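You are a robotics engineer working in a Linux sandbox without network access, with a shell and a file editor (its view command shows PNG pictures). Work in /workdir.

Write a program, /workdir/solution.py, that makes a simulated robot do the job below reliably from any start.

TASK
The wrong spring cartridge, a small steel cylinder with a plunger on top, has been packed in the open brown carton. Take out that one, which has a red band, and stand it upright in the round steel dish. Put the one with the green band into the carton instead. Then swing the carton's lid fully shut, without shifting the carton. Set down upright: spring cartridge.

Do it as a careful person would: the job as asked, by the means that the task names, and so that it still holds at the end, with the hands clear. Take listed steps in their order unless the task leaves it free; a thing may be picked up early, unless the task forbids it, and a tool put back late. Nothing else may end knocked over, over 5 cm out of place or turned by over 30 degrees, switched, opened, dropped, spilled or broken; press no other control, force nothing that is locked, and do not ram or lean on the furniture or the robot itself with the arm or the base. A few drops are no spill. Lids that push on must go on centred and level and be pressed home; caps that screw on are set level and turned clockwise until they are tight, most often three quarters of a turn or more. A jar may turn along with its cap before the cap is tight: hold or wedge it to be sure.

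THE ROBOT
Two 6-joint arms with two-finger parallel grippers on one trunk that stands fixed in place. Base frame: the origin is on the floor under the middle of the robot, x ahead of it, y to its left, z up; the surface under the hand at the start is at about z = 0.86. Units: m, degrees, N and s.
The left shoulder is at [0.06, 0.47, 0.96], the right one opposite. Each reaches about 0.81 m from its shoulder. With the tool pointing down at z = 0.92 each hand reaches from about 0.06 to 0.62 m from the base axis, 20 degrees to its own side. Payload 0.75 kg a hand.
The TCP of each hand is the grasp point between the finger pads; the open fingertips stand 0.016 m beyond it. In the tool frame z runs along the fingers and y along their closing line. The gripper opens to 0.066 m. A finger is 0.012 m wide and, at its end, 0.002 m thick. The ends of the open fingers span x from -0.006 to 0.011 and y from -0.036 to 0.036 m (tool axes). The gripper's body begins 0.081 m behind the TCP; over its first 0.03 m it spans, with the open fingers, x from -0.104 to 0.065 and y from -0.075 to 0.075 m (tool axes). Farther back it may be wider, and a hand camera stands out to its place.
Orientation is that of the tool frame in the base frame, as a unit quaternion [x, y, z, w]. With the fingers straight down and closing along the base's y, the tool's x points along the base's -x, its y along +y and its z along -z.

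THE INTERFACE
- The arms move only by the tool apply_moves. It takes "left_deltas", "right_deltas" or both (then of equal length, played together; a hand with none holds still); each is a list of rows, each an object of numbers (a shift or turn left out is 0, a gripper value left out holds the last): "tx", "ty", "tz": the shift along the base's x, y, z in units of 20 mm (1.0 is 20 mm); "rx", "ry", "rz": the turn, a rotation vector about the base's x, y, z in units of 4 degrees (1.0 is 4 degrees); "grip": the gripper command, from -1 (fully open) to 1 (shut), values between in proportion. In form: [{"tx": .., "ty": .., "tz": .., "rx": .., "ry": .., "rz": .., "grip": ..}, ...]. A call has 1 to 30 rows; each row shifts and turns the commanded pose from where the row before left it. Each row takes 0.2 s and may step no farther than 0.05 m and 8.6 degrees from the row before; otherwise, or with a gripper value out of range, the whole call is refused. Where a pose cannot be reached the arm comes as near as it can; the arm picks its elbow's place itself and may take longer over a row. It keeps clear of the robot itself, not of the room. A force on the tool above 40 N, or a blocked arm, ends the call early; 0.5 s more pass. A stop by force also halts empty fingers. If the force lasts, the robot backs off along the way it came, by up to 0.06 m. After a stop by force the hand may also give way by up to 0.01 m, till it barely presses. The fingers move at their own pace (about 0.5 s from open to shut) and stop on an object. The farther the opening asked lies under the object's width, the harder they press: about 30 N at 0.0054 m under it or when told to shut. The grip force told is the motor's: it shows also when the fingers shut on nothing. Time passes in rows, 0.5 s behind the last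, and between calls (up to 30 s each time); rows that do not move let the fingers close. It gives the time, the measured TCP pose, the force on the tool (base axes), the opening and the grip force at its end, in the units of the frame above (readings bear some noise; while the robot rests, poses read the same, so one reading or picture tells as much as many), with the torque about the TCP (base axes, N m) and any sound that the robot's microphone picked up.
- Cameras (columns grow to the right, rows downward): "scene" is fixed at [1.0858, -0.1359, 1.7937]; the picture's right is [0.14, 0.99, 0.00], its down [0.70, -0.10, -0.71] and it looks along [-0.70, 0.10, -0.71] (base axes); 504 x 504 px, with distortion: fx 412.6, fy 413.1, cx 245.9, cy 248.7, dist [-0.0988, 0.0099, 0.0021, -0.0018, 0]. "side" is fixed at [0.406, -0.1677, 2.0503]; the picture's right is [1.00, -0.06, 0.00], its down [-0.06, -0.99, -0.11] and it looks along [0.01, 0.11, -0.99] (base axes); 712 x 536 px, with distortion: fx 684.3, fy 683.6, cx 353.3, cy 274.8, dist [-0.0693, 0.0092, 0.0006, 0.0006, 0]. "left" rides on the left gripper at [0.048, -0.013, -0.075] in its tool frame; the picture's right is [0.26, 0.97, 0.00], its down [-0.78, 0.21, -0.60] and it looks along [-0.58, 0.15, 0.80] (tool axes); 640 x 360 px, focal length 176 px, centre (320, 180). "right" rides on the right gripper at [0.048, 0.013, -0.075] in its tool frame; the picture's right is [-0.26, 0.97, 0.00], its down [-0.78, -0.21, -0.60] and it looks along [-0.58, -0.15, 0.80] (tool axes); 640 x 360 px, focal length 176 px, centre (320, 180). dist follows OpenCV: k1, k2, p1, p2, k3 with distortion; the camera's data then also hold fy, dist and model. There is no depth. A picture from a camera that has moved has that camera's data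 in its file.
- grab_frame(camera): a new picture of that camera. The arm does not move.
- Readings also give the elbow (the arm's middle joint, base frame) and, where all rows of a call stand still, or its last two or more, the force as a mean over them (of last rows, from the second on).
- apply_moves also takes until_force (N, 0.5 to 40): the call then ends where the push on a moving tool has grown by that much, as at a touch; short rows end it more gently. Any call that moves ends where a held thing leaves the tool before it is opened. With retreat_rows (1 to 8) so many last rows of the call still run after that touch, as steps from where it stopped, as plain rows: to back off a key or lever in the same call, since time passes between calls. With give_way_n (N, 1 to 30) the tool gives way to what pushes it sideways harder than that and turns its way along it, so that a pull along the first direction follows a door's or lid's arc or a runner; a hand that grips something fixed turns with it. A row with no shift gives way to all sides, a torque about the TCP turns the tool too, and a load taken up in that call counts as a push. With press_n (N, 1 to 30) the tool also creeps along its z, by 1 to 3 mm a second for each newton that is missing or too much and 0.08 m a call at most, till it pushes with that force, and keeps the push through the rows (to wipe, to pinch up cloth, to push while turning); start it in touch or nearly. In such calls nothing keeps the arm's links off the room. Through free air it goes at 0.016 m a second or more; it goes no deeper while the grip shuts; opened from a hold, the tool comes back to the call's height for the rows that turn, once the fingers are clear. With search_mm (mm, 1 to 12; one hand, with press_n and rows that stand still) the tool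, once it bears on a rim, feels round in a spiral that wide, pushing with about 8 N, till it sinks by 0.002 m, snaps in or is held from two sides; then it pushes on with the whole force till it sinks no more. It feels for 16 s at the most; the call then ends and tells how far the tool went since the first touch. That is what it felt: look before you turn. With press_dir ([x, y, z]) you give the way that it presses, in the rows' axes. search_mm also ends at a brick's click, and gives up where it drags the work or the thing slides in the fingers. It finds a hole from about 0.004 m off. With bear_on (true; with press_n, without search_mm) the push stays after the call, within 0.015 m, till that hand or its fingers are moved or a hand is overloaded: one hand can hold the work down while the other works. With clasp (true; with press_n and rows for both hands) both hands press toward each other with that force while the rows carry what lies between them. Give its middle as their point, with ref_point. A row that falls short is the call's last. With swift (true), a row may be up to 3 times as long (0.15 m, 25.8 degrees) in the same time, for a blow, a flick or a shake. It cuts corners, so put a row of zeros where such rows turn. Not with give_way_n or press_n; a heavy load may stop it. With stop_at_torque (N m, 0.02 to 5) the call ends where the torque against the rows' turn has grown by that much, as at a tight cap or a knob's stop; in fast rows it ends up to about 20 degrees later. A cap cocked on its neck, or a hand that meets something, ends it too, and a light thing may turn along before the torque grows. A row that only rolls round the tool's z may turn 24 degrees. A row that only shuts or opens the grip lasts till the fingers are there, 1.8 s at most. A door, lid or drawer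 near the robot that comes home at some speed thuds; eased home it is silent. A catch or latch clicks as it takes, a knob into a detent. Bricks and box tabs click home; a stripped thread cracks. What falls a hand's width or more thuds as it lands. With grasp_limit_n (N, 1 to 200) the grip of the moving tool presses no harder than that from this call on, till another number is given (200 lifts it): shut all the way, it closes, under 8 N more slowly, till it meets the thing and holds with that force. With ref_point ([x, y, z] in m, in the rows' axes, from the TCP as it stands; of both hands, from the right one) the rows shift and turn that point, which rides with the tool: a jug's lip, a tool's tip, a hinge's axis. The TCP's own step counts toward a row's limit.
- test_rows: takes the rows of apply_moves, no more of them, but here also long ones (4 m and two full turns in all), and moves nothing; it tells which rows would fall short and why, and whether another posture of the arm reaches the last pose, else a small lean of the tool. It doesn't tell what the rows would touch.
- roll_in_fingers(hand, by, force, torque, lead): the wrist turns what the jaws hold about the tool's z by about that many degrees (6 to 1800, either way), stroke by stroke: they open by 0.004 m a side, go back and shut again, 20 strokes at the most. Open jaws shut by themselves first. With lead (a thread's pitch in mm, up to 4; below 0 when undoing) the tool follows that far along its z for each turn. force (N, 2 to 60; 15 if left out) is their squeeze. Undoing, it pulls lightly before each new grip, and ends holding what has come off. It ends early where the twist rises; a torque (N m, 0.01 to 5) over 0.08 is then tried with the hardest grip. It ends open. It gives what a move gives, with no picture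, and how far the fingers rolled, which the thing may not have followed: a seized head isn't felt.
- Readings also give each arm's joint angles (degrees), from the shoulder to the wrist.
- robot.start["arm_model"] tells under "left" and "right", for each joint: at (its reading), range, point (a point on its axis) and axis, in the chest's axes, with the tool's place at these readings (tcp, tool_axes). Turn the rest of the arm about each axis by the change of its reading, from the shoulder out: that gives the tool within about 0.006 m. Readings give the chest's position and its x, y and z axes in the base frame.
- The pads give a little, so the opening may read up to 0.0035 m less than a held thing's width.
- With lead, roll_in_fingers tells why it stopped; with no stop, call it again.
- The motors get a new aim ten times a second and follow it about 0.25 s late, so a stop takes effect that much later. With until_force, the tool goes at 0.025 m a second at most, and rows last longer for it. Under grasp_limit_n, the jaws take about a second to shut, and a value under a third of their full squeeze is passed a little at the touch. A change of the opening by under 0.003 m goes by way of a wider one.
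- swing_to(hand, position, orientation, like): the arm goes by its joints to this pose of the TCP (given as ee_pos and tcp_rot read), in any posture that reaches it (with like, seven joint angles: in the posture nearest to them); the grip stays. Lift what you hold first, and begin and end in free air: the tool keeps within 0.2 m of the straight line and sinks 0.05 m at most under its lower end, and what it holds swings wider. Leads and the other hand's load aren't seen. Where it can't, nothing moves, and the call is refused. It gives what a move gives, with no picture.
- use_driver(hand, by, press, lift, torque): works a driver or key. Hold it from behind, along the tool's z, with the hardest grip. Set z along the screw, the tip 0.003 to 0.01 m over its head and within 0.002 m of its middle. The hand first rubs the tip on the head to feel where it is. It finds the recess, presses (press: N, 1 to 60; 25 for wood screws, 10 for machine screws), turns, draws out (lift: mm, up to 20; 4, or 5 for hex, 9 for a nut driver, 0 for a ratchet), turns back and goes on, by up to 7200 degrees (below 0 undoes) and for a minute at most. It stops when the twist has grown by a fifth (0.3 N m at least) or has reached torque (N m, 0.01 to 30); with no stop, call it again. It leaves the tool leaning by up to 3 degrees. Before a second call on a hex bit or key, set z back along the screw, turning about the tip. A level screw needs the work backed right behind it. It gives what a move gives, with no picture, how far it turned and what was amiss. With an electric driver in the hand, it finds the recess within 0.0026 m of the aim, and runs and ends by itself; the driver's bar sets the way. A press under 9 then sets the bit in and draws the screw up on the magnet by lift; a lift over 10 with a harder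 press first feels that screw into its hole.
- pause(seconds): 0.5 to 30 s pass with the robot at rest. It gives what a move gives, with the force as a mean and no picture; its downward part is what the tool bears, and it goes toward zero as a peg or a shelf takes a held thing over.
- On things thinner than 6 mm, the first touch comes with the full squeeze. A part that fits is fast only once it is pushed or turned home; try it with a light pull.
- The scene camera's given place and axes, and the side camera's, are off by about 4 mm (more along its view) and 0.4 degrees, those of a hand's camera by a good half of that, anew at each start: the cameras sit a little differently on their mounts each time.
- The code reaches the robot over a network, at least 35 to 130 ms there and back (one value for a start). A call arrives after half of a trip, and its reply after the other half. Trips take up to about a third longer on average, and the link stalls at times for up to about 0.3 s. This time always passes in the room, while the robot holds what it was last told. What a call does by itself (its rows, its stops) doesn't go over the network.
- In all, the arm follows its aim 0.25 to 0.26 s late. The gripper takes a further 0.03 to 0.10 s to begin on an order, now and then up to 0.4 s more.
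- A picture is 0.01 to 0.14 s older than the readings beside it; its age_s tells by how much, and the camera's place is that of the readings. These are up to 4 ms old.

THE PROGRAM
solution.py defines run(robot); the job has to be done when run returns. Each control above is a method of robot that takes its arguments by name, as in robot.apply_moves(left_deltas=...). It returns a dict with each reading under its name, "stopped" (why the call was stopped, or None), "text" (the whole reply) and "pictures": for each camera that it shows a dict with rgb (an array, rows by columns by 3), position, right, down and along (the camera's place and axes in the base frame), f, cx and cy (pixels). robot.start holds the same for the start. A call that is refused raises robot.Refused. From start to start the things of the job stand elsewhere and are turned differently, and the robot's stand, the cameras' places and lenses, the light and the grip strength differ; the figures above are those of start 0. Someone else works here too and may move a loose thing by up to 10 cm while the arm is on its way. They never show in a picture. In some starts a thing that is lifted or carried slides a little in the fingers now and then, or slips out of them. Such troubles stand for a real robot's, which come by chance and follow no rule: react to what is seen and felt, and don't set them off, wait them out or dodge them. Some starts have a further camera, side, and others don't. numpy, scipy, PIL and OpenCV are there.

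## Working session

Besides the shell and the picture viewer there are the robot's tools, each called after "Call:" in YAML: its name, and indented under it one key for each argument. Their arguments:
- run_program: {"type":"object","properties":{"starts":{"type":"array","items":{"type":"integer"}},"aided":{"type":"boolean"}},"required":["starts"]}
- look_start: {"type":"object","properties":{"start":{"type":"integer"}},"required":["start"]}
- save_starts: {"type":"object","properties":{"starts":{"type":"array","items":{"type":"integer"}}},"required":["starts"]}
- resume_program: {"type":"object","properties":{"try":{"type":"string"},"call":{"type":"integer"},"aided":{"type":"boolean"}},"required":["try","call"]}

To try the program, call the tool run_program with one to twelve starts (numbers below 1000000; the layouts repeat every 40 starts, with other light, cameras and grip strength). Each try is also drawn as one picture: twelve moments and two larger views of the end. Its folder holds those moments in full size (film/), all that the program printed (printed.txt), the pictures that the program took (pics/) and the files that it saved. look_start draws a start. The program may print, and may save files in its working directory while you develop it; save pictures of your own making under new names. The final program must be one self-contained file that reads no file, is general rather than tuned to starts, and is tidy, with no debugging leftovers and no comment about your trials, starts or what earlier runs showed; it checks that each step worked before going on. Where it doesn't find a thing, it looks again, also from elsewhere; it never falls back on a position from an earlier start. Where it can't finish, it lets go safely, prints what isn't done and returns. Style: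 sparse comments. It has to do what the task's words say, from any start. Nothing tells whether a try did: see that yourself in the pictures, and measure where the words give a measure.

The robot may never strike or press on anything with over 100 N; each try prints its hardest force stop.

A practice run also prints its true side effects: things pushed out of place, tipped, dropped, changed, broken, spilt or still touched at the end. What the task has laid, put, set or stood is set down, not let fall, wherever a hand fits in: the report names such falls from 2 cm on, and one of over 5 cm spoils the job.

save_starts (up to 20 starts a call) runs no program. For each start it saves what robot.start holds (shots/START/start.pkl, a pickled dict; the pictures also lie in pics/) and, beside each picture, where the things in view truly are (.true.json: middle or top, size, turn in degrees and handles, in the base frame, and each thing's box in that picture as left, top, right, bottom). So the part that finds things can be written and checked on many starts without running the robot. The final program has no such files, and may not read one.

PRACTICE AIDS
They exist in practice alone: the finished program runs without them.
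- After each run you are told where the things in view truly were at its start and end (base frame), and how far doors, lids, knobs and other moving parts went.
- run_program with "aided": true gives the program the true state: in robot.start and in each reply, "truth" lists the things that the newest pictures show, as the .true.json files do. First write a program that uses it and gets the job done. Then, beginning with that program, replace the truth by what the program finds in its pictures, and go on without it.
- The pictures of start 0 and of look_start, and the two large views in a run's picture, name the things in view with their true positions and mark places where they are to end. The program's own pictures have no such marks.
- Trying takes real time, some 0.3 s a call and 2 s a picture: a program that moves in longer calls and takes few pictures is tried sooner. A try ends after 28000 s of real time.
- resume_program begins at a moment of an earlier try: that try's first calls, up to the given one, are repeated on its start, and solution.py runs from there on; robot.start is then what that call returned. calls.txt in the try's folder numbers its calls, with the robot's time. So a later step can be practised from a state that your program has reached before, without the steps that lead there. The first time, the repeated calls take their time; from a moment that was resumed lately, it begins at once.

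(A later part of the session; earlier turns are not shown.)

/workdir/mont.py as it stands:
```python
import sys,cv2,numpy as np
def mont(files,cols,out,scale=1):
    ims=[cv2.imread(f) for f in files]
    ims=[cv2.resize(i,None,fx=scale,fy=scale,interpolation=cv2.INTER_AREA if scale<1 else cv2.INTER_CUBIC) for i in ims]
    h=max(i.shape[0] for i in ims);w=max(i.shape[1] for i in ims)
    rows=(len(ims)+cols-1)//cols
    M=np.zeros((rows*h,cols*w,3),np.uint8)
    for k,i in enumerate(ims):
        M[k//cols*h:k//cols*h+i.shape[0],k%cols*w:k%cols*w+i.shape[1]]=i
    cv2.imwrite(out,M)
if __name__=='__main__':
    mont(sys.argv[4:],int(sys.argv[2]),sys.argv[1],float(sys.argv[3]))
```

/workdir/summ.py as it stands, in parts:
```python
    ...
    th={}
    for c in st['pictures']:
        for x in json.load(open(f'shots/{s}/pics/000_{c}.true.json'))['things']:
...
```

View /workdir/v/a.png

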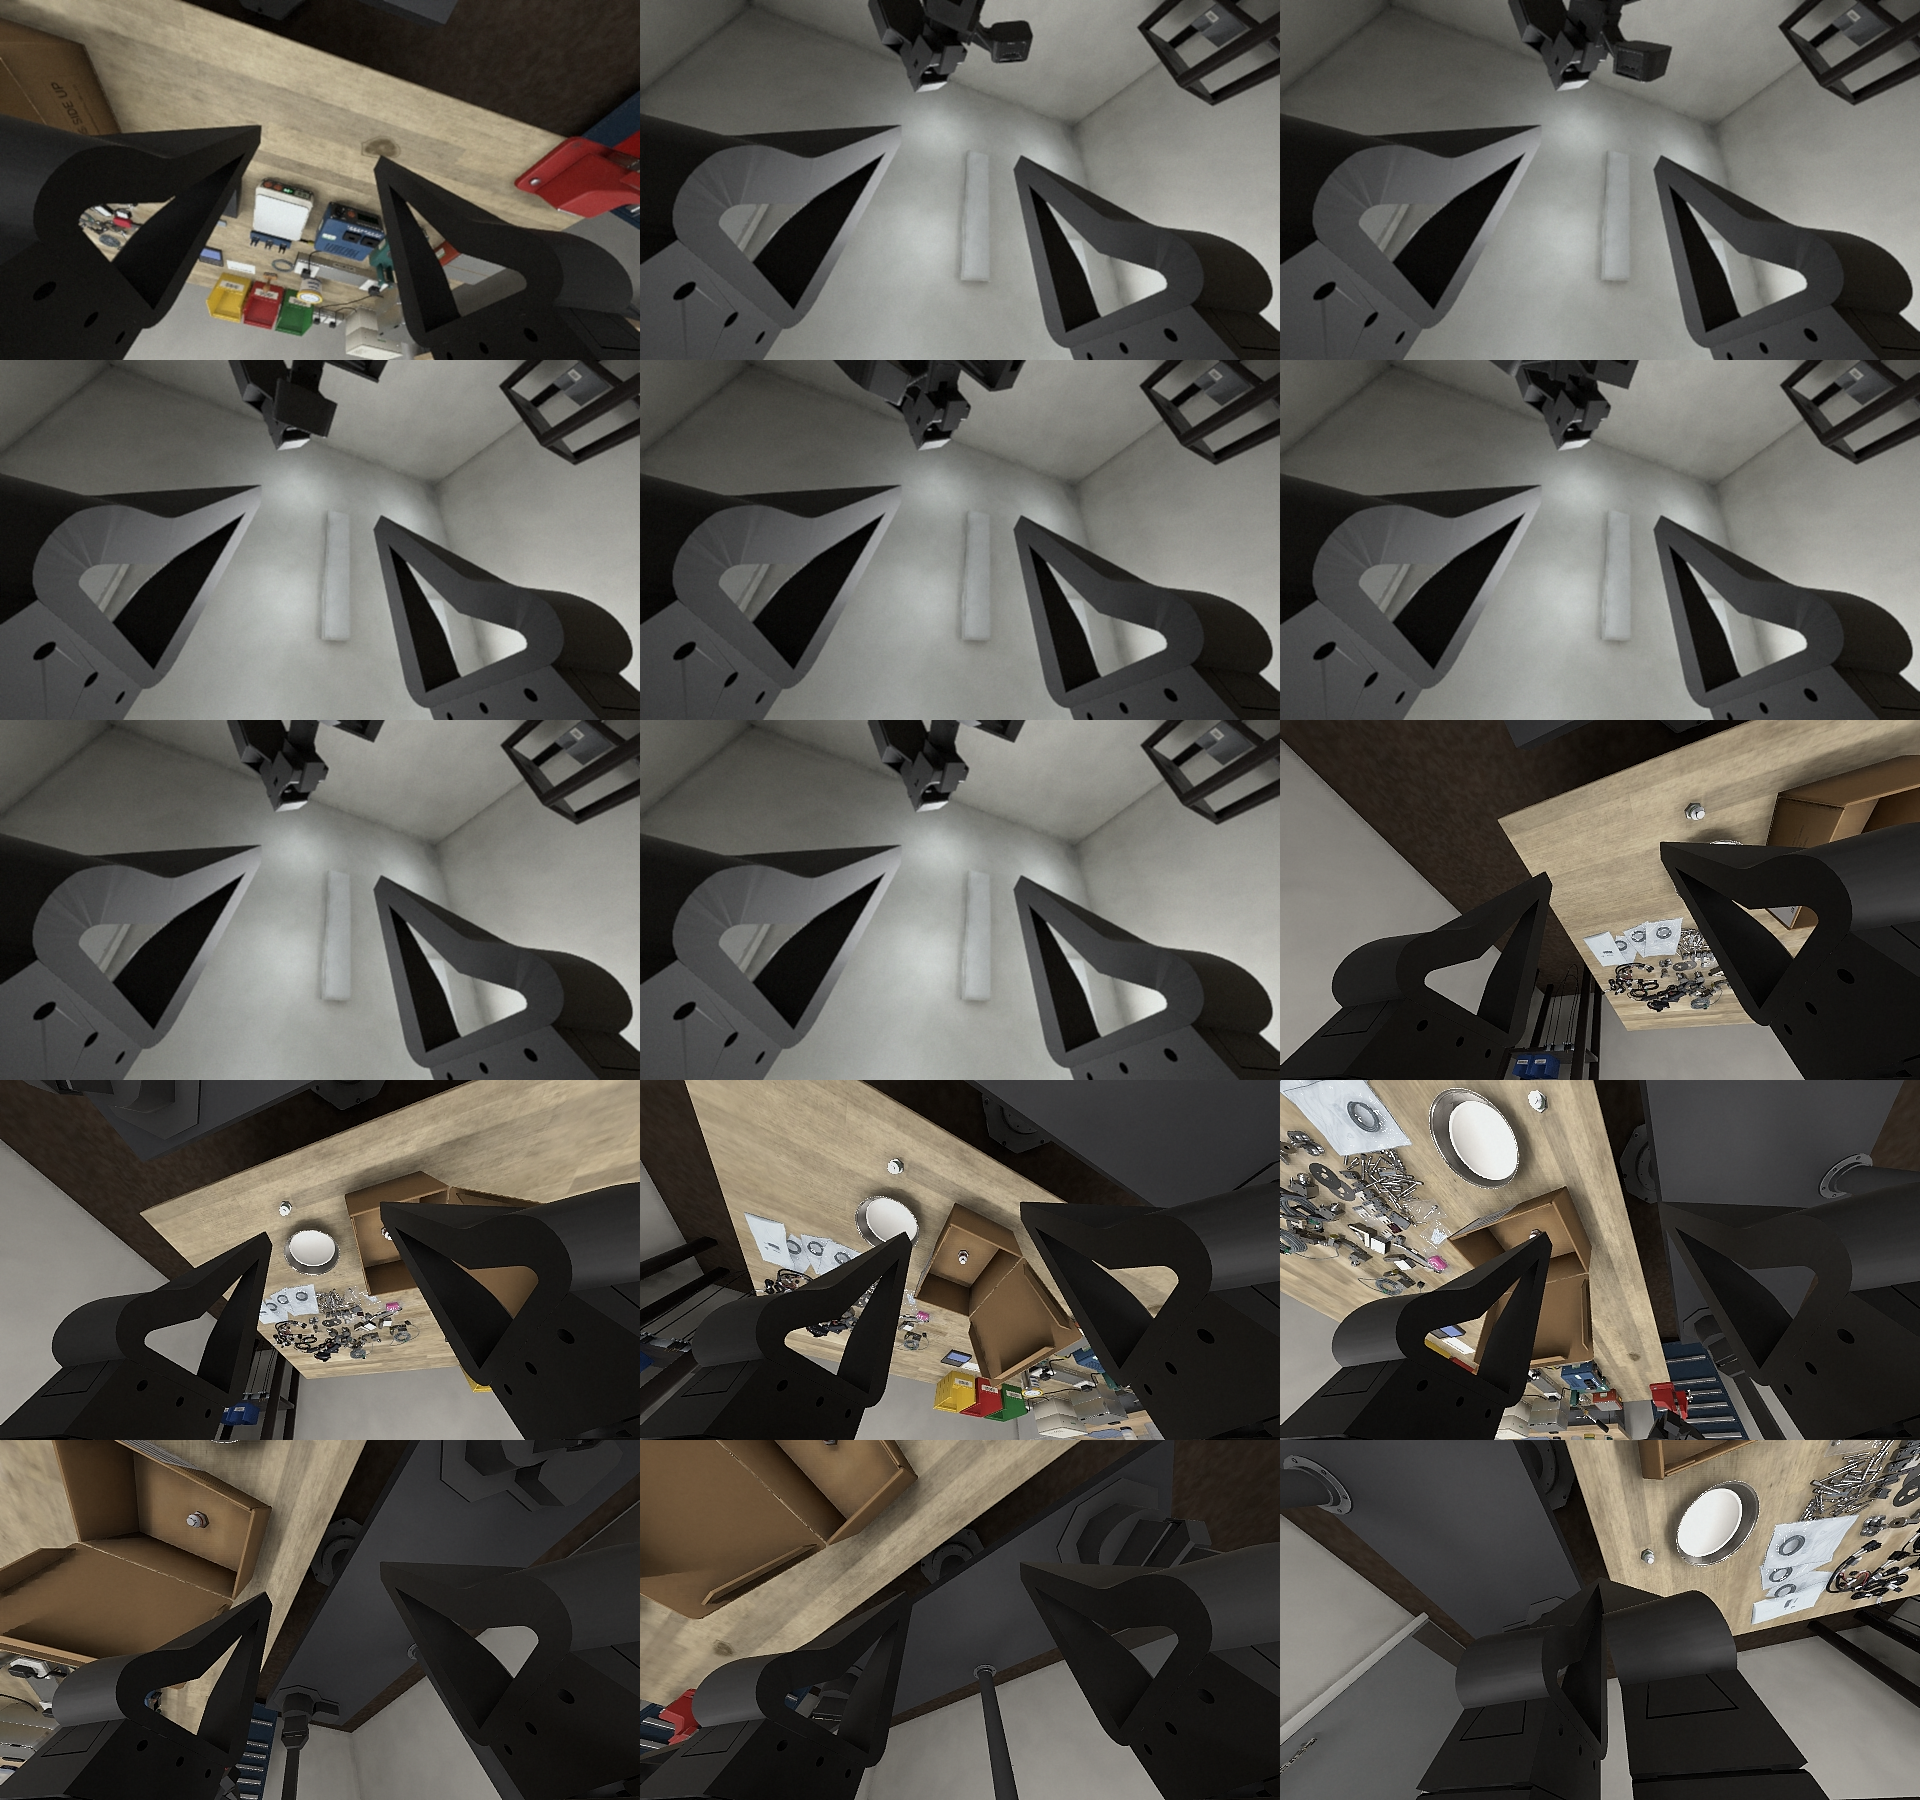

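```bash
cd /workdir; cat > head.py <<'E'
import numpy as np, pickle
from scipy.spatial.transform import Rotation as Rot
LOG=[]
def pose(r,h): return np.array(r[h+'_ee_pos']),Rot.from_quat(r[h+'_tcp_rot'])
def rows(p0,R0,p1,R1,step=0.04,ang=8,grip=None):
    d=p1-p0; w=(R1*R0.inv()).as_rotvec(degrees=True)
    n=max(1,int(np.ceil(max(np.linalg.norm(d)/step,np.linalg.norm(w)/ang))))
    row=dict(zip(('tx','ty','tz','rx','ry','rz'),map(float,np.r_[d/n/0.02,w/n/4])))
    if grip is not None: row['grip']=grip
    return [dict(row) for _ in range(n)]
def frame(z,y):
    z=np.array(z,float);z/=np.linalg.norm(z);y=np.array(y,float);y-=z*(y@z);y/=np.linalg.norm(y)
    return Rot.from_matrix(np.c_[np.cross(y,z),y,z])
def run(robot):
    cmd={h:pose(robot.start,h) for h in('left','right')}
    last={}
    def go(h,p,R,grip=None,step=0.04,**kw):
        p=np.array(p,float)
        rs=rows(*cmd[h],p,R,grip=grip,step=step)+[{},{}]
        for i in range(0,len(rs),30):
            r=robot.apply_moves(**{h+'_deltas':rs[i:i+30]},**kw)
        cmd[h]=(p,R)
        q,Q=pose(r,h)
        last.update(r)
        print(h,p.round(3),'err',((q-p)*1000).round(1),(Q*R.inv()).as_rotvec(degrees=True).round(1),r['stopped'],r[h+'_wrist_force'],r[h+'_joint angles'],r[h+'_finger_gap'],r['text'].split('\n')[-1] if 'chest' not in r['text'].split('\n')[-1] else '')
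        return r
    def snap(*cs):
        for c in cs:
            r=robot.grab_frame(camera=c); r['state']=dict(last); LOG.append(r)
        return r
    try:
        body(robot,cmd,go,snap)
    finally:
        pickle.dump(LOG,open('log.pkl','wb'))
E
cp head.py solution.py; cat >> solution.py <<'E'
def body(robot,cmd,go,snap):
    P=[0.46,-0.14,1.52]
    R0=frame([1,1,0],[-1,1,0])
    go('right',P,R0)
    for g in (-1,1):
      for a in (0,45,90,135)[::-g]:
        go('right',P,R0*Rot.from_euler('z',a,degrees=True),grip=g)
        go('right',*cmd['right'])
        snap('side')
E
```

```text
(no output)
```

Call:
run_program:
  starts: [0]

```text
start 0: the program ran to its end; ended at 27 s after 25 calls; force stops 0; side effects: none; picture: runs/004_start0/film.png
truly, at the start (base frame, m): spring cartridge middle [0.5, -0.099, 0.876], turned -90.0 degrees; dish top [0.494, -0.302, 0.874], turned -1.0 degrees; spring cartridge middle [0.364, -0.324, 0.873], turned -138.0 degrees; parts carton middle [0.5, -0.1, 0.916], turned 0.0 degrees; carton lid middle [0.5, 0.011, 1.054], turned to 110.1 degrees (shut 0.0, open 175.0); cartridge plunger middle [0.364, -0.324, 0.892], slid to -0.0 (shut 0.0, open 0.009); steel parts dish middle [0.494, -0.302, 0.881], turned -1.0 degrees; tare key middle [0.57, 0.396, 0.888], slid to -0.0 (shut 0.0, open 0.002); sample key middle [0.57, 0.37, 0.888], slid to -0.0 (shut 0.0, open 0.002); tester power switch middle [0.578, 0.57, 0.895], turned to -35.0 degrees (shut -35.0, open 35.0); gauge zero key middle [0.629, 0.235, 0.985], slid to -0.0 (shut 0.0, open 0.002); gauge spindle middle [0.639, 0.235, 0.998], slid to -0.0 (shut 0.0, open 0.03)
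truly, at the end (base frame, m): spring cartridge middle [0.5, -0.099, 0.876], turned -90.0 degrees; dish top [0.494, -0.302, 0.874], turned -1.0 degrees; spring cartridge middle [0.364, -0.324, 0.873], turned -138.0 degrees; parts carton middle [0.5, -0.1, 0.916], turned 0.0 degrees; carton lid middle [0.5, 0.011, 1.054], turned to 110.1 degrees (shut 0.0, open 175.0); carton tuck flap middle [0.5, 0.027, 1.128], turned to -4.0 degrees (shut -4.0, open 35.0); tare key middle [0.57, 0.396, 0.888], slid to -0.0 (shut 0.0, open 0.002); sample key middle [0.57, 0.37, 0.888], slid to -0.0 (shut 0.0, open 0.002); tester power switch middle [0.578, 0.57, 0.895], turned to -35.0 degrees (shut -35.0, open 35.0); gauge zero key middle [0.629, 0.235, 0.985], slid to -0.0 (shut 0.0, open 0.002); gauge spindle middle [0.639, 0.235, 0.998], slid to -0.0 (shut 0.0, open 0.03)
truly, parts that move: carton lid turns from 0 (shut) to 175 (open) degrees: 110.1 at the start, 110.1 to 110.1 on the way, 110.1 at the end; cartridge plunger slides from 0 (shut) to 9 (open) mm: -0 at the start, -0 to -0 on the way, -0 at the end; tare key slides from 0 (shut) to 2 (open) mm: -0 at the start, -0 to -0 on the way, -0 at the end; sample key slides from 0 (shut) to 2 (open) mm: -0 at the start, -0 to -0 on the way, -0 at the end; tester power switch turns from -35 (shut) to 35 (open) degrees: -35 at the start, -35 to -35 on the way, -35 at the end; gauge zero key slides from 0 (shut) to 2 (open) mm: -0 at the start, -0 to -0 on the way, -0 at the end; gauge spindle slides from 0 (shut) to 30 (open) mm: -0 at the start, -0 to -0 on the way, -0 at the end; carton tuck flap turns from -4 (shut) to 35 (open) degrees: -4 at the start, -4 to -4 on the way, -4 at the end
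right [ 0.46 -0.14  1.52] err [-31.4 -68.5 -78.1] [-7.3 18.2 -7.7] None [-6.5, -4.7, -10.1] [33.2, 12.3, 0.0, 15.8, 4.9, 80.6, 4.3] 0.0659 
right [ 0.46 -0.14  1.52] err [-31.2 -68.3 -78. ] [-7.3 18.2 -7.7] None [-5.2, -4.4, -9.0] [33.2, 12.5, 0.0, 15.4, 4.9, 80.7, 4.3] 0.0659 
right [ 0.46 -0.14  1.52] err [-31.3 -68.3 -77.8] [-7.3 18.2 -7.7] None [-5.3, -3.9, -6.9] [33.2, 12.5, 0.0, 15.4, 4.9, 80.7, 4.3] 0.0659 
right [ 0.46 -0.14  1.52] err [-32.8 -67.8 -80.7] [-35.2  -7.2   1.2] None [-4.9, -0.8, -3.8] [31.7, 13.7, 0.0, 13.1, 8.8, 82.8, 9.9] 0.0659 
right [ 0.46 -0.14  1.52] err [-32.9 -67.9 -80.5] [-35.1  -7.2   1.2] None [-4.2, -0.3, -2.7] [31.7, 13.7, 0.0, 13.0, 8.8, 82.8, 9.9] 0.0659 
right [ 0.46 -0.14  1.52] err [-33.6 -69.5 -81.5] [-57.1 -32.5  10.6] None [-3.5, 0.3, -2.0] [28.8, 13.9, 0.0, 13.0, 15.2, 83.4, 18.8] 0.0659 
right [ 0.46 -0.14  1.52] err [-33.4 -69.2 -82.3] [-57.1 -32.4  10.7] None [-3.2, -0.3, -2.8] [28.8, 14.1, 0.0, 12.7, 15.2, 83.7, 18.8] 0.0659 
right [ 0.46 -0.14  1.52] err [-21.5 -66.  -93.6] [-48.8 -39.5  20.1] None [16.4, 5.9, 24.1] [19.8, 8.5, 0.0, 31.2, 38.8, 73.7, 49.2] 0.0659 
right [ 0.46 -0.14  1.52] err [-21.6 -66.1 -93.6] [-48.8 -39.5  20.1] None [16.3, 6.4, 22.3] [19.8, 8.4, 0.0, 31.3, 38.8, 73.7, 49.2] 0.0659 
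right [ 0.46 -0.14  1.52] err [-24.7 -66.9 -90.8] [-48.6 -39.4  20.1] None [-6.4, -2.0, -17.0] [19.8, 8.4, 0.0, 30.7, 38.9, 74.2, 49.7] 0.0 
right [ 0.46 -0.14  1.52] err [-24.9 -67.  -90.4] [-48.5 -39.5  20. ] None [-5.9, -1.6, -14.1] [19.8, 8.4, 0.0, 30.6, 38.9, 74.2, 49.7] 0.0 
right [ 0.46 -0.14  1.52] err [-32.6 -70.5 -82.8] [-56.6 -31.6  10.6] None [-2.6, -2.1, -1.8] [28.5, 14.1, 0.0, 12.7, 15.4, 83.8, 19.5] 0.0 
right [ 0.46 -0.14  1.52] err [-32.8 -70.4 -82.7] [-56.6 -31.6  10.6] None [-3.0, -2.4, -2.5] [28.5, 14.1, 0.0, 12.7, 15.4, 83.8, 19.5] 0.0 
right [ 0.46 -0.14  1.52] err [-24.4 -63.3 -92.9] [-59.2 -29.5  -3.7] None [14.5, 10.2, 25.0] [38.5, 0.9, 0.0, 42.0, -8.1, 62.5, -14.6] 0.0 
right [ 0.46 -0.14  1.52] err [-24.5 -63.3 -93. ] [-59.2 -29.5  -3.7] None [12.9, 9.3, 22.1] [38.5, 0.9, 0.0, 42.0, -8.1, 62.4, -14.6] 0.0 
right [ 0.46 -0.14  1.52] err [-26.3 -63.2 -92.1] [-52.8 -35.9 -15.8] None [11.6, 9.7, 17.2] [42.6, -8.2, 0.0, 64.1, -26.6, 39.0, -42.0] 0.0 
right [ 0.46 -0.14  1.52] err [-26.4 -63.2 -92.2] [-52.8 -35.9 -15.8] None [10.3, 9.2, 16.1] [42.6, -8.3, 0.0, 64.1, -26.6, 39.0, -42.0] 0.0
```

```bash
cd /workdir; cp head.py solution.py; cat >> solution.py <<'E'
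def body(robot,cmd,go,snap):
    P=[0.46,-0.15,1.42]
    R0=frame([0.40,0.32,0],[-1,1,0])
    go('right',[0.36,-0.3,1.3],R0*Rot.from_euler('y',30,degrees=True).inv())
    go('right',P,R0)
    for g in (-1,1):
      for a in (-45,0,45,90)[::-g]:
        go('right',P,R0*Rot.from_euler('z',a,degrees=True),grip=g)
        go('right',*cmd['right'])
        snap('side')
E
```

```text
(no output)
```

Call:
run_program:
  starts: [0]
  aided: true

```text
start 0: the program ran to its end; ended at 32 s after 26 calls; force stops 0; side effects: none; picture: runs/005_start0/film.png
truly, at the start (base frame, m): spring cartridge middle [0.5, -0.099, 0.876], turned -90.0 degrees; dish top [0.494, -0.302, 0.874], turned -1.0 degrees; spring cartridge middle [0.364, -0.324, 0.873], turned -138.0 degrees; parts carton middle [0.5, -0.1, 0.916], turned 0.0 degrees; carton lid middle [0.5, 0.011, 1.054], turned to 110.1 degrees (shut 0.0, open 175.0); cartridge plunger middle [0.364, -0.324, 0.892], slid to -0.0 (shut 0.0, open 0.009); steel parts dish middle [0.494, -0.302, 0.881], turned -1.0 degrees; tare key middle [0.57, 0.396, 0.888], slid to -0.0 (shut 0.0, open 0.002); sample key middle [0.57, 0.37, 0.888], slid to -0.0 (shut 0.0, open 0.002); tester power switch middle [0.578, 0.57, 0.895], turned to -35.0 degrees (shut -35.0, open 35.0); gauge zero key middle [0.629, 0.235, 0.985], slid to -0.0 (shut 0.0, open 0.002); gauge spindle middle [0.639, 0.235, 0.998], slid to -0.0 (shut 0.0, open 0.03)
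truly, at the end (base frame, m): spring cartridge middle [0.5, -0.099, 0.876], turned -90.0 degrees; dish top [0.494, -0.302, 0.874], turned -1.0 degrees; spring cartridge middle [0.364, -0.324, 0.873], turned -138.0 degrees; parts carton middle [0.5, -0.1, 0.916], turned 0.0 degrees; carton lid middle [0.5, 0.011, 1.054], turned to 110.1 degrees (shut 0.0, open 175.0); carton tuck flap middle [0.5, 0.027, 1.128], turned to -4.0 degrees (shut -4.0, open 35.0); tare key middle [0.57, 0.396, 0.888], slid to -0.0 (shut 0.0, open 0.002); sample key middle [0.57, 0.37, 0.888], slid to -0.0 (shut 0.0, open 0.002); tester power switch middle [0.578, 0.57, 0.895], turned to -35.0 degrees (shut -35.0, open 35.0); gauge zero key middle [0.629, 0.235, 0.985], slid to -0.0 (shut 0.0, open 0.002); gauge spindle middle [0.639, 0.235, 0.998], slid to -0.0 (shut 0.0, open 0.03)
truly, parts that move: carton lid turns from 0 (shut) to 175 (open) degrees: 110.1 at the start, 110.1 to 110.1 on the way, 110.1 at the end; cartridge plunger slides from 0 (shut) to 9 (open) mm: -0 at the start, -0 to -0 on the way, -0 at the end; tare key slides from 0 (shut) to 2 (open) mm: -0 at the start, -0 to -0 on the way, -0 at the end; sample key slides from 0 (shut) to 2 (open) mm: -0 at the start, -0 to -0 on the way, -0 at the end; tester power switch turns from -35 (shut) to 35 (open) degrees: -35 at the start, -35 to -35 on the way, -35 at the end; gauge zero key slides from 0 (shut) to 2 (open) mm: -0 at the start, -0 to -0 on the way, -0 at the end; gauge spindle slides from 0 (shut) to 30 (open) mm: -0 at the start, -0 to -0 on the way, -0 at the end; carton tuck flap turns from -4 (shut) to 35 (open) degrees: -4 at the start, -4 to -4 on the way, -4 at the end
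34.5, 0.0, 131.9, 156.8, 41.6, -153.3] 0.0659 
right [ 0.46 -0.15  1.42] err [-42.4 -64.  -54.5] [ 8.1 -9.9  0.1] None [-8.2, -9.9, -5.7] [33.1, -20.4, 0.0, 98.9, 103.6, 5.6, -102.4] 0.0659 
right [ 0.46 -0.15  1.42] err [-41.8 -61.8 -54.6] [ 5.7 -6.7  9.6] None [-11.8, -2.4, -9.7] [26.0, -18.6, 0.0, 94.8, 79.7, 22.3, -120.8] 0.0659 
right [ 0.46 -0.15  1.42] err [-41.8 -61.9 -54.1] [ 5.8 -6.8  9.6] None [-10.1, -2.3, -10.1] [26.0, -18.6, 0.0, 94.8, 79.6, 22.4, -120.8] 0.0659 
right [ 0.46 -0.15  1.42] err [-34.4 -57.3 -59.1] [ 7.2 -9.6 -0. ] None [10.8, 6.2, 2.8] [33.5, -18.6, 0.0, 97.8, 103.4, 5.1, -102.7] 0.0659 
right [ 0.46 -0.15  1.42] err [-34.5 -57.3 -59.3] [ 7.3 -9.5 -0.1] None [10.8, 6.3, 2.7] [33.5, -18.7, 0.0, 97.9, 103.4, 5.1, -102.7] 0.0659 
right [ 0.46 -0.15  1.42] err [-34.  -56.9 -63.4] [-19.9 -28.6  -5.8] None [5.9, 0.1, -0.7] [35.4, -18.8, 0.0, 98.1, 112.9, 0.7, -101.2] 0.0659 
right [ 0.46 -0.15  1.42] err [-34.2 -57.  -63. ] [-19.9 -28.6  -5.8] None [6.8, 0.0, -1.0] [35.4, -18.8, 0.0, 98.1, 112.9, 0.6, -101.1] 0.0659 
right [ 0.46 -0.15  1.42] err [-39.3 -60.7 -58.4] [-24.5 -22.9 -12.7] None [-3.3, -7.4, -9.1] [42.3, -18.9, 0.0, 93.9, 119.9, -17.0, -65.6] 0.0659 
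right [ 0.46 -0.15  1.42] err [-39.5 -60.8 -57.9] [-24.4 -22.9 -12.6] None [-2.4, -6.9, -8.6] [42.3, -18.9, 0.0, 93.9, 119.9, -17.0, -65.6] 0.0659 
right [ 0.46 -0.15  1.42] err [-39.9 -60.4 -58.2] [-24.4 -22.5 -12.6] None [-3.3, -6.6, -9.3] [42.5, -18.9, 0.0, 93.7, 120.6, -17.4, -66.1] 0.0 
right [ 0.46 -0.15  1.42] err [-40.  -60.3 -57.6] [-24.2 -22.5 -12.6] None [-1.2, -5.5, -8.4] [42.5, -18.9, 0.0, 93.7, 120.6, -17.4, -66.1] 0.0 
right [ 0.46 -0.15  1.42] err [-35.5 -57.6 -56.9] [-19.4 -29.   -5.9] None [8.5, 9.3, 2.7] [35.6, -18.8, 0.0, 97.3, 96.2, 0.3, -84.2] 0.0 
right [ 0.46 -0.15  1.42] err [-35.6 -57.7 -57.2] [-19.3 -28.9  -6. ] None [8.3, 7.5, 2.4] [35.6, -18.9, 0.0, 97.4, 96.2, 0.3, -84.2] 0.0 
right [ 0.46 -0.15  1.42] err [-40.4 -60.4 -57.5] [-18.1 -29.7   4.3] None [-8.9, -0.9, -7.2] [27.8, -18.8, 0.0, 96.4, 83.8, 18.1, -113.8] 0.0 
right [ 0.46 -0.15  1.42] err [-40.1 -60.4 -57. ] [-18.2 -29.7   4.3] None [-7.9, -1.4, -7.4] [27.8, -18.8, 0.0, 96.3, 83.8, 18.1, -113.8] 0.0 
right [ 0.46 -0.15  1.42] err [-41.9 -61.9 -54.2] [-21.8 -24.8  12.3] None [-10.8, -2.2, -12.7] [23.3, -16.6, 0.0, 88.2, 62.8, 32.5, -135.5] 0.0 
right [ 0.46 -0.15  1.42] err [-41.9 -61.9 -53.8] [-21.8 -24.9  12.3] None [-10.4, -2.4, -10.4] [23.3, -16.6, 0.0, 88.2, 62.8, 32.5, -135.5] 0.0
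```

```bash
cd /workdir; head -3 runs/005_start0/printed.txt; python3 -c "
import pickle
L=pickle.load(open('runs/005_start0/log.pkl','rb'))
for l in L[:3]: print(l['state']['text'])
"; python3 mont.py v/a.png 3 1 runs/005_start0/pics/0[0-9][1-9]_side.png runs/005_start0/pics/0[1-9]0_side.png
```

```text
right [ 0.36 -0.3   1.3 ] err [ 0.  -0.8  3.4] [ 0.2 -0.5 -0.3] None [-0.5, 0.6, 6.8] [20.7, -34.5, 0.0, 131.9, 156.8, 41.6, -153.3] 0.0659 
right [ 0.46 -0.15  1.42] err [-42.4 -64.  -54.5] [ 8.1 -9.9  0.1] None [-8.2, -9.9, -5.7] [33.1, -20.4, 0.0, 98.9, 103.6, 5.6, -102.4] 0.0659 
right [ 0.46 -0.15  1.42] err [-41.8 -61.8 -54.6] [ 5.7 -6.7  9.6] None [-11.8, -2.4, -9.7] [26.0, -18.6, 0.0, 94.8, 79.7, 22.3, -120.8] 0.0659 
t: 9.4
left_ee_pos: [0.2999, 0.4705, 1.1577]
left_tcp_rot: [0.0, 1.0, 0.0, -0.004]
left_wrist_force: [0.1, 0.5, -1.3]
left_mean force: [-0.31, -0.91, -0.53]
left_ft_torque: [0.01, -0.13, 0.01]
left_finger_gap: 0.0659
left_gripper_force: 0.1
left_joint angles: [-0.1, -19.3, 0.0, 90.9, 0.0, 108.9, -0.2]
left_elbow: [0.0171, 0.47, 1.263]
right_ee_pos: [0.4182, -0.2119, 1.3659]
right_tcp_rot: [-0.475, 0.444, 0.019, 0.76]
right_wrist_force: [-10.1, -2.3, -10.1]
right_mean force: [-10.59, -2.34, -9.29]
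right_ft_torque: [0.23, 0.04, -0.31]
right_finger_gap: 0.0659
right_gripper_force: 0.1
right_joint angles: [26.0, -18.6, 0.0, 94.8, 79.6, 22.4, -120.8]
right_elbow: [0.0249, -0.4871, 1.263]
right joints allow a turn about the tool's z of: [290.0, -50.0]
chest position: [0.0001, 0.0, 0.9599]
chest axes: [[1.0, 0.0, 0.0], [0.0, 1.0, 0.0], [0.0, 0.0, 1.0]]
t: 12.9
left_ee_pos: [0.2999, 0.4706, 1.1577]
left_tcp_rot: [0.0, 1.0, 0.0, -0.004]
left_wrist_force: [-0.1, -0.9, 0.4]
left_mean force: [-0.48, -0.79, -0.56]
left_ft_torque: [0.06, -0.13, 0.04]
left_finger_gap: 0.0659
left_gripper_force: 0.1
left_joint angles: [-0.2, -19.3, 0.0, 90.9, 0.0, 108.9, -0.2]
left_elbow: [0.0171, 0.47, 1.263]
right_ee_pos: [0.4255, -0.2073, 1.3607]
right_tcp_rot: [-0.209, 0.594, 0.255, 0.734]
right_wrist_force: [10.8, 6.3, 2.7]
right_mean force: [10.94, 5.81, 3.1]
right_ft_torque: [-0.13, -0.15, 0.35]
right_finger_gap: 0.0659
right_gripper_force: 0.0
right_joint angles: [33.5, -18.7, 0.0, 97.9, 103.4, 5.1, -102.7]
right_elbow: [0.0271, -0.492, 1.2631]
right joints allow a turn about the tool's z of: [290.0, -80.0]
chest position: [0.0001, 0.0, 0.9599]
chest axes: [[1.0, 0.0, 0.0], [0.0, 1.0, 0.0], [0.0, 0.0, 1.0]]
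t: 15.2
left_ee_pos: [0.2999, 0.4706, 1.1577]
left_tcp_rot: [0.0, 1.0, 0.0, -0.004]
left_wrist_force: [-0.3, -0.5, -0.3]
left_mean force: [-0.32, -0.84, -0.58]
left_ft_torque: [0.02, -0.09, 0.05]
left_finger_gap: 0.0659
left_gripper_force: 0.3
left_joint angles: [-0.2, -19.3, 0.0, 90.9, 0.0, 109.0, -0.2]
left_elbow: [0.0171, 0.47, 1.263]
right_ee_pos: [0.4258, -0.207, 1.357]
right_tcp_rot: [-0.134, 0.622, 0.312, 0.706]
right_wrist_force: [6.8, 0.0, -1.0]
right_mean force: [6.05, 0.69, -0.63]
right_ft_torque: [-0.09, -0.2, 0.28]
right_finger_gap: 0.0659
right_gripper_force: 0.0
right_joint angles: [35.4, -18.8, 0.0, 98.1, 112.9, 0.6, -101.1]
right_elbow: [0.0268, -0.493, 1.2631]
right joints allow a turn about the tool's z of: [330.0, -120.0]
chest position: [0.0001, 0.0, 0.9599]
chest axes: [[1.0, 0.0, 0.0], [0.0, 1.0, 0.0], [0.0, 0.0, 1.0]]
```

```bash
cd /workdir; cp head.py solution.py; cat >> solution.py <<'E'
def body(robot,cmd,go,snap):
    P=np.array([0.44,-0.17,1.42])
    R0=frame([0.40,0.32,0],[-1,1,0])
    R0=frame([0.40,0.32,0],[-0.32,0.4,0])
    for g in (-1,1):
      robot.apply_moves(right_deltas=[{'grip':g},{},{},{}])
      for a in (-45,0,45,90)[::-g]:
        R=R0*Rot.from_euler('z',a,degrees=True)
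        r=robot.swing_to(hand='right',position=P.tolist(),orientation=R.as_quat().tolist(),like=[38,0,0,60,0,20,a])
        print(r['right_ee_pos'],r['right_joint angles'],r['stopped'])
        s=snap('side'); s['state']=r
E
```

```text
(no output)
```

Call:
run_program:
  starts: [0]
  aided: true

```text
start 0: the program ran to its end; ended at 16 s after 18 calls; force stops 0; side effects: none; picture: runs/006_start0/film.png
truly, at the start (base frame, m): spring cartridge middle [0.5, -0.099, 0.876], turned -90.0 degrees; dish top [0.494, -0.302, 0.874], turned -1.0 degrees; spring cartridge middle [0.364, -0.324, 0.873], turned -138.0 degrees; parts carton middle [0.5, -0.1, 0.916], turned 0.0 degrees; carton lid middle [0.5, 0.011, 1.054], turned to 110.1 degrees (shut 0.0, open 175.0); cartridge plunger middle [0.364, -0.324, 0.892], slid to -0.0 (shut 0.0, open 0.009); steel parts dish middle [0.494, -0.302, 0.881], turned -1.0 degrees; tare key middle [0.57, 0.396, 0.888], slid to -0.0 (shut 0.0, open 0.002); sample key middle [0.57, 0.37, 0.888], slid to -0.0 (shut 0.0, open 0.002); tester power switch middle [0.578, 0.57, 0.895], turned to -35.0 degrees (shut -35.0, open 35.0); gauge zero key middle [0.629, 0.235, 0.985], slid to -0.0 (shut 0.0, open 0.002); gauge spindle middle [0.639, 0.235, 0.998], slid to -0.0 (shut 0.0, open 0.03)
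truly, at the end (base frame, m): spring cartridge middle [0.5, -0.099, 0.876], turned -90.0 degrees; dish top [0.494, -0.302, 0.874], turned -1.0 degrees; spring cartridge middle [0.364, -0.324, 0.873], turned -138.0 degrees; parts carton middle [0.5, -0.1, 0.916], turned 0.0 degrees; carton lid middle [0.5, 0.011, 1.054], turned to 110.1 degrees (shut 0.0, open 175.0); carton tuck flap middle [0.5, 0.027, 1.128], turned to -4.0 degrees (shut -4.0, open 35.0); tare key middle [0.57, 0.396, 0.888], slid to -0.0 (shut 0.0, open 0.002); sample key middle [0.57, 0.37, 0.888], slid to -0.0 (shut 0.0, open 0.002); tester power switch middle [0.578, 0.57, 0.895], turned to -35.0 degrees (shut -35.0, open 35.0); gauge zero key middle [0.629, 0.235, 0.985], slid to -0.0 (shut 0.0, open 0.002); gauge spindle middle [0.639, 0.235, 0.998], slid to -0.0 (shut 0.0, open 0.03)
truly, parts that move: carton lid turns from 0 (shut) to 175 (open) degrees: 110.1 at the start, 110.1 to 110.1 on the way, 110.1 at the end; cartridge plunger slides from 0 (shut) to 9 (open) mm: -0 at the start, -0 to -0 on the way, -0 at the end; tare key slides from 0 (shut) to 2 (open) mm: -0 at the start, -0 to -0 on the way, -0 at the end; sample key slides from 0 (shut) to 2 (open) mm: -0 at the start, -0 to -0 on the way, -0 at the end; tester power switch turns from -35 (shut) to 35 (open) degrees: -35 at the start, -35 to -35 on the way, -35 at the end; gauge zero key slides from 0 (shut) to 2 (open) mm: -0 at the start, -0 to -0 on the way, -0 at the end; gauge spindle slides from 0 (shut) to 30 (open) mm: -0 at the start, -0 to -0 on the way, -0 at the end; carton tuck flap turns from -4 (shut) to 35 (open) degrees: -4 at the start, -4 to -4 on the way, -4 at the end
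[0.4432, -0.1691, 1.41] [38.0, -5.9, 0.0, 65.7, 0.6, 31.8, -45.5] None
[0.4418, -0.1678, 1.4123] [38.1, -5.9, 0.0, 65.5, 1.4, 31.5, -1.9] None
[0.4428, -0.1679, 1.4137] [38.0, -5.7, 0.0, 65.2, 1.1, 31.4, 43.7] None
[0.4421, -0.167, 1.4132] [38.0, -5.7, 0.0, 65.2, 1.9, 31.4, 87.9] None
[0.4434, -0.1684, 1.4132] [38.0, -5.6, 0.0, 65.1, 0.8, 31.6, 89.5] None
[0.4428, -0.1675, 1.4139] [38.0, -5.6, 0.0, 65.1, 1.4, 31.4, 44.2] None
[0.4433, -0.1677, 1.4138] [38.0, -5.6, 0.0, 65.1, 1.0, 31.3, -0.6] None
[0.4434, -0.1675, 1.4129] [37.9, -5.6, 0.0, 65.2, 1.6, 31.5, -46.3] None
```

```bash
cd /workdir; cat > cam.py <<'E'
import numpy as np,cv2
from scipy.spatial.transform import Rotation as Rot
def project(c,P):
    P=np.asarray(P,float)
    d=(P-c['position'])@np.array([c['right'],c['down'],c['along']]).T
    x=d[...,0]/d[...,2];y=d[...,1]/d[...,2]
    if c.get('dist') is not None:
        k1,k2,p1,p2,k3=c['dist'];r=x*x+y*y;s=1+r*(k1+r*(k2+r*k3))
        x,y=x*s+2*p1*x*y+p2*(r+2*x*x),y*s+p1*(r+2*y*y)+2*p2*x*y
    return np.stack([c['f']*x+c['cx'],c.get('fy',c['f'])*y+c['cy']],-1)
E
cat > grip.py <<'E'
import pickle,numpy as np,cv2
from cam import *
L=pickle.load(open('runs/006_start0/log.pkl','rb'))
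out=[]
for i in (1,3,6,4):
    l=L[i];c=l['pictures']['side'];s=l['state']
    p=np.array(s['right_ee_pos']);R=Rot.from_quat(s['right_tcp_rot']).as_matrix()
    ax=1 if i in(1,6) else 0
    u,v=np.meshgrid(np.arange(-0.12,0.12,0.00033),np.arange(-0.3,0.04,0.00033))
    P=p+u[...,None]*R[:,ax]+v[...,None]*R[:,2]
    m=project(c,P).astype(np.float32)
    im=cv2.remap(c['rgb'],m[...,0],m[...,1],cv2.INTER_CUBIC)[...,::-1]
    im=(255*(im/255.)**0.6).astype(np.uint8).copy()
    for a in np.arange(-0.12,0.121,0.02):
        x=int((a+0.12)/0.00033);cv2.line(im,(x,0),(x,2000),(0,255,255) if abs(a)>1e-6 else (0,0,255),1);cv2.putText(im,'%d'%round(a*1000),(x,12),0,0.4,(0,0,255))
    for a in np.arange(-0.3,0.041,0.02):
        x=int((a+0.3)/0.00033);cv2.line(im,(0,x),(2000,x),(0,255,255) if abs(a)>1e-6 else (0,0,255),1);cv2.putText(im,'%d'%round(a*1000),(0,x),0,0.4,(0,0,255))
    out.append(im)
cv2.imwrite('v/a.png',np.hstack(out[:3]))
E
python3 grip.py
```

```text
(no output)
```

View /workdir/v/a.png

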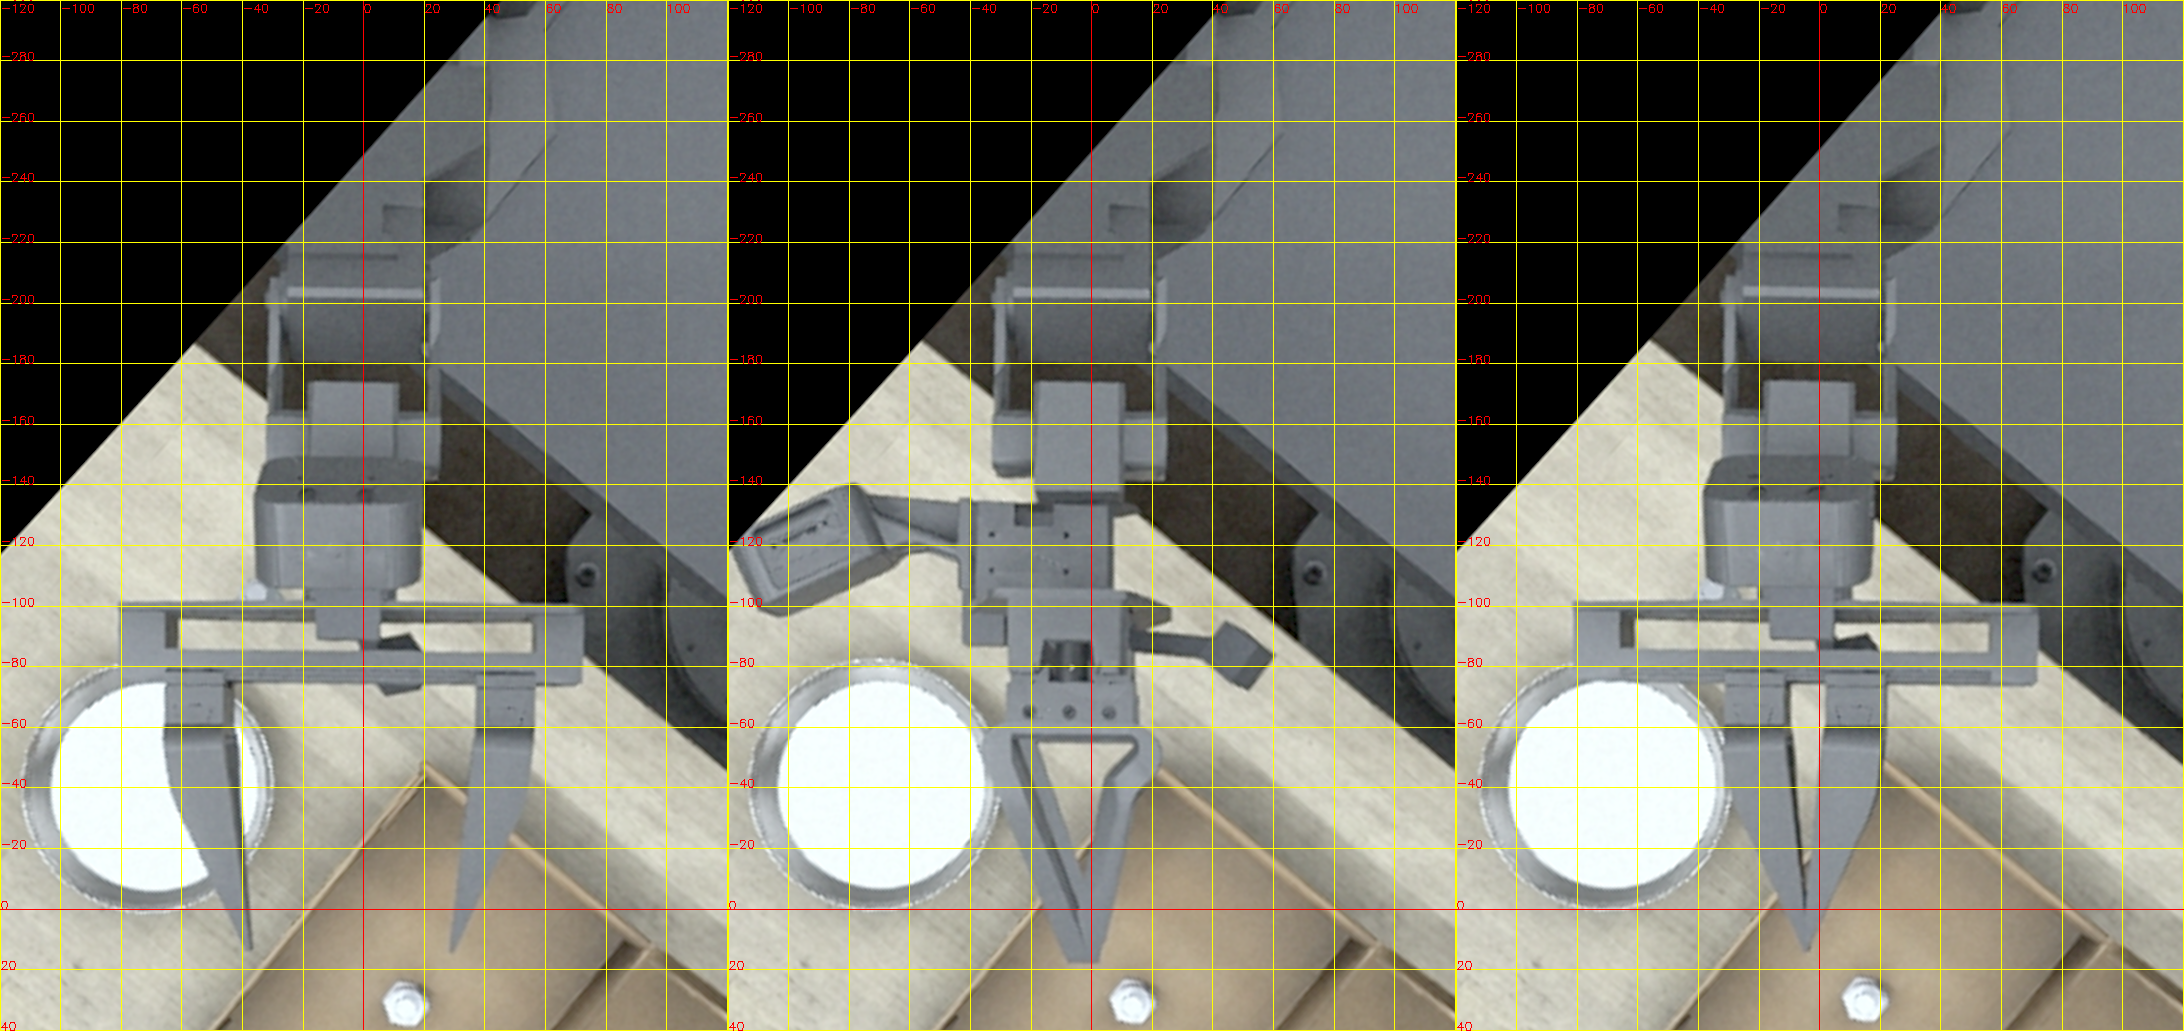

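```bash
cd /workdir; cat > geo.py <<'E'
import numpy as np
from scipy.spatial.transform import Rotation as Rot
def boxpts(lo,hi,step=6):
    ax=[np.linspace(a,b,max(2,int(np.ceil((b-a)/step))+1)) for a,b in zip(lo,hi)]
    g=np.stack(np.meshgrid(*ax,indexing='ij'),-1)
    m=np.ones(g.shape[:3],bool);m[1:-1,1:-1,1:-1]=False
    return g[m]
def grip_pts(gap):
    P=[boxpts((-18,-75,-101),(18,75,-75)),boxpts((-38,-20,-135),(14,20,-86)),boxpts((14,-20,-102),(30,20,-92)),
       boxpts((14,5,-91),(45,21,-84)),boxpts((-65,-12,-135),(-38,12,-116)),boxpts((-22,-30,-215),(22,30,-135),10)]
    P.append(boxpts((-8,-8,-8),(8,8,8))@Rot.from_euler('y',-36,degrees=True).as_matrix().T+(54,13,-83))
    P.append(boxpts((-21,-21,-13),(21,21,13))@Rot.from_euler('y',25,degrees=True).as_matrix().T+(-83,0,-117))
    for s in(-1,1):
        for z in np.arange(-75,17,7):
            xl=np.interp(z,[-75,-60,-58,-40,16],[-20,-20,-29,-26,-4]);xh=np.interp(z,[-75,-60,-58,-42,16],[20,20,26,26,8])
            yo=np.interp(z,[-75,-40,16],[27,25,2])
            P.append(boxpts((xl,0,z),(xh,yo,z),8)*(1,s,1)+(0,s*gap/2,0))
    return np.unique(np.vstack(P).round(1),axis=0)/1000
def sdbox(P,c,h):
    q=np.abs(P-c)-h
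    return np.linalg.norm(np.maximum(q,0),axis=-1)+np.minimum(q.max(-1),0)
def carton_clear(P,lid=110):
    # P relative to carton foot centre
    dx=np.abs(P[...,0])-0.121;dy=np.abs(P[...,1])-0.083
    ring=np.hypot(np.maximum(dx,0),np.maximum(dy,0))+np.minimum(np.maximum(dx,dy),0)
    h=np.abs(ring+0.002)-0.002;v=P[...,2]-0.112
    d=np.hypot(np.maximum(h,0),np.maximum(v,0))+np.minimum(np.maximum(h,v),0)
    a=np.radians(lid);u=np.array([0,-np.cos(a),np.sin(a)]);n=np.array([0,-np.sin(a),-np.cos(a)])
    Q=P-(0,0.083,0.114);Q=np.stack([Q[...,0],Q@u,Q@n],-1)
    d=np.minimum(d,sdbox(Q,np.array([0,0.084,0]),np.array([0.121,0.084,0.002])))
    d=np.minimum(d,sdbox(Q,np.array([0,0.161,0.012]),np.array([0.072,0.002,0.012])))
    Q[...,0]=np.abs(Q[...,0])
    d=np.minimum(d,sdbox(Q,np.array([0.115,0.085,0.012]),np.array([0.002,0.068,0.012])))
    return d
def toolR(az,lean,flip):
    # tips point toward azimuth az; flip=0: hand camera on low side
    R=Rot.from_euler('z',az,degrees=True)*Rot.from_euler('y',180-lean,degrees=True)
    return (R*Rot.from_euler('z',180*flip,degrees=True)).as_matrix()
if __name__=='__main__':
    S=np.array([0.06,-0.47,0.96])
    for tipz,name in((0.012,'body low'),(0.018,'body'),(0.031,'plunger')):
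        G=grip_pts(40)
        tab={}
        for flip in(0,1):
          for az in range(-30,150,5):
            for lean in range(0,56,2):
                R=toolR(az,lean,flip)
                tcp=np.array([0,0,0.003+tipz+0.004])-0.012*R[:,2]
                tab[flip,az,lean]=(carton_clear(G@R.T+tcp).min(),tcp-0.2*R[:,2])
        for c in[(0.45,-0.1),(0.45,-0.05),(0.5,-0.05),(0.5,0),(0.45,0.05),(0.5,0.05),(0.55,0.05)]:
            o=[]
            for flip in(0,1):
                ok=[(v[0],k) for k,v in tab.items() if k[0]==flip and np.linalg.norm(v[1]+(c[0],c[1],0.86)-S)<0.598]
                b=max(ok) if ok else (0,None);o.append((round(b[0]*1000),b[1]))
            print(name,c,o)
E
python3 geo.py
```

```text
body low (0.45, -0.1) [(11, (0, 60, 10)), (18, (1, 90, 2))]
body low (0.45, -0.05) [(11, (0, 60, 10)), (18, (1, 90, 2))]
body low (0.5, -0.05) [(11, (0, 60, 10)), (15, (1, 90, 10))]
body low (0.5, 0) [(4, (0, 0, 34)), (6, (1, 70, 18))]
body low (0.45, 0.05) [(4, (0, 0, 34)), (2, (1, 70, 20))]
body low (0.5, 0.05) [(0, (0, 0, 46)), (-1, (1, 0, 50))]
body low (0.55, 0.05) [(-2, (0, 20, 46)), (-2, (1, 50, 44))]
body (0.45, -0.1) [(11, (0, 60, 8)), (23, (1, 90, 4))]
body (0.45, -0.05) [(11, (0, 60, 8)), (23, (1, 90, 4))]
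body (0.5, -0.05) [(11, (0, 60, 8)), (20, (1, 90, 12))]
body (0.5, 0) [(4, (0, 0, 34)), (8, (1, 70, 18))]
body (0.45, 0.05) [(4, (0, 0, 34)), (4, (1, 70, 20))]
body (0.5, 0.05) [(1, (0, 0, 48)), (-1, (1, 0, 50))]
body (0.55, 0.05) [(-2, (0, 20, 46)), (-2, (1, 50, 44))]
plunger (0.45, -0.1) [(16, (0, 60, 8)), (33, (1, 90, 6))]
plunger (0.45, -0.05) [(16, (0, 60, 8)), (33, (1, 90, 6))]
plunger (0.5, -0.05) [(15, (0, 60, 10)), (27, (1, 80, 10))]
plunger (0.5, 0) [(4, (0, 0, 34)), (9, (1, 70, 20))]
plunger (0.45, 0.05) [(4, (0, 0, 34)), (9, (1, 70, 20))]
plunger (0.5, 0.05) [(1, (0, 0, 48)), (-1, (1, 0, 50))]
plunger (0.55, 0.05) [(-2, (0, 20, 46)), (-2, (1, 45, 42))]
```

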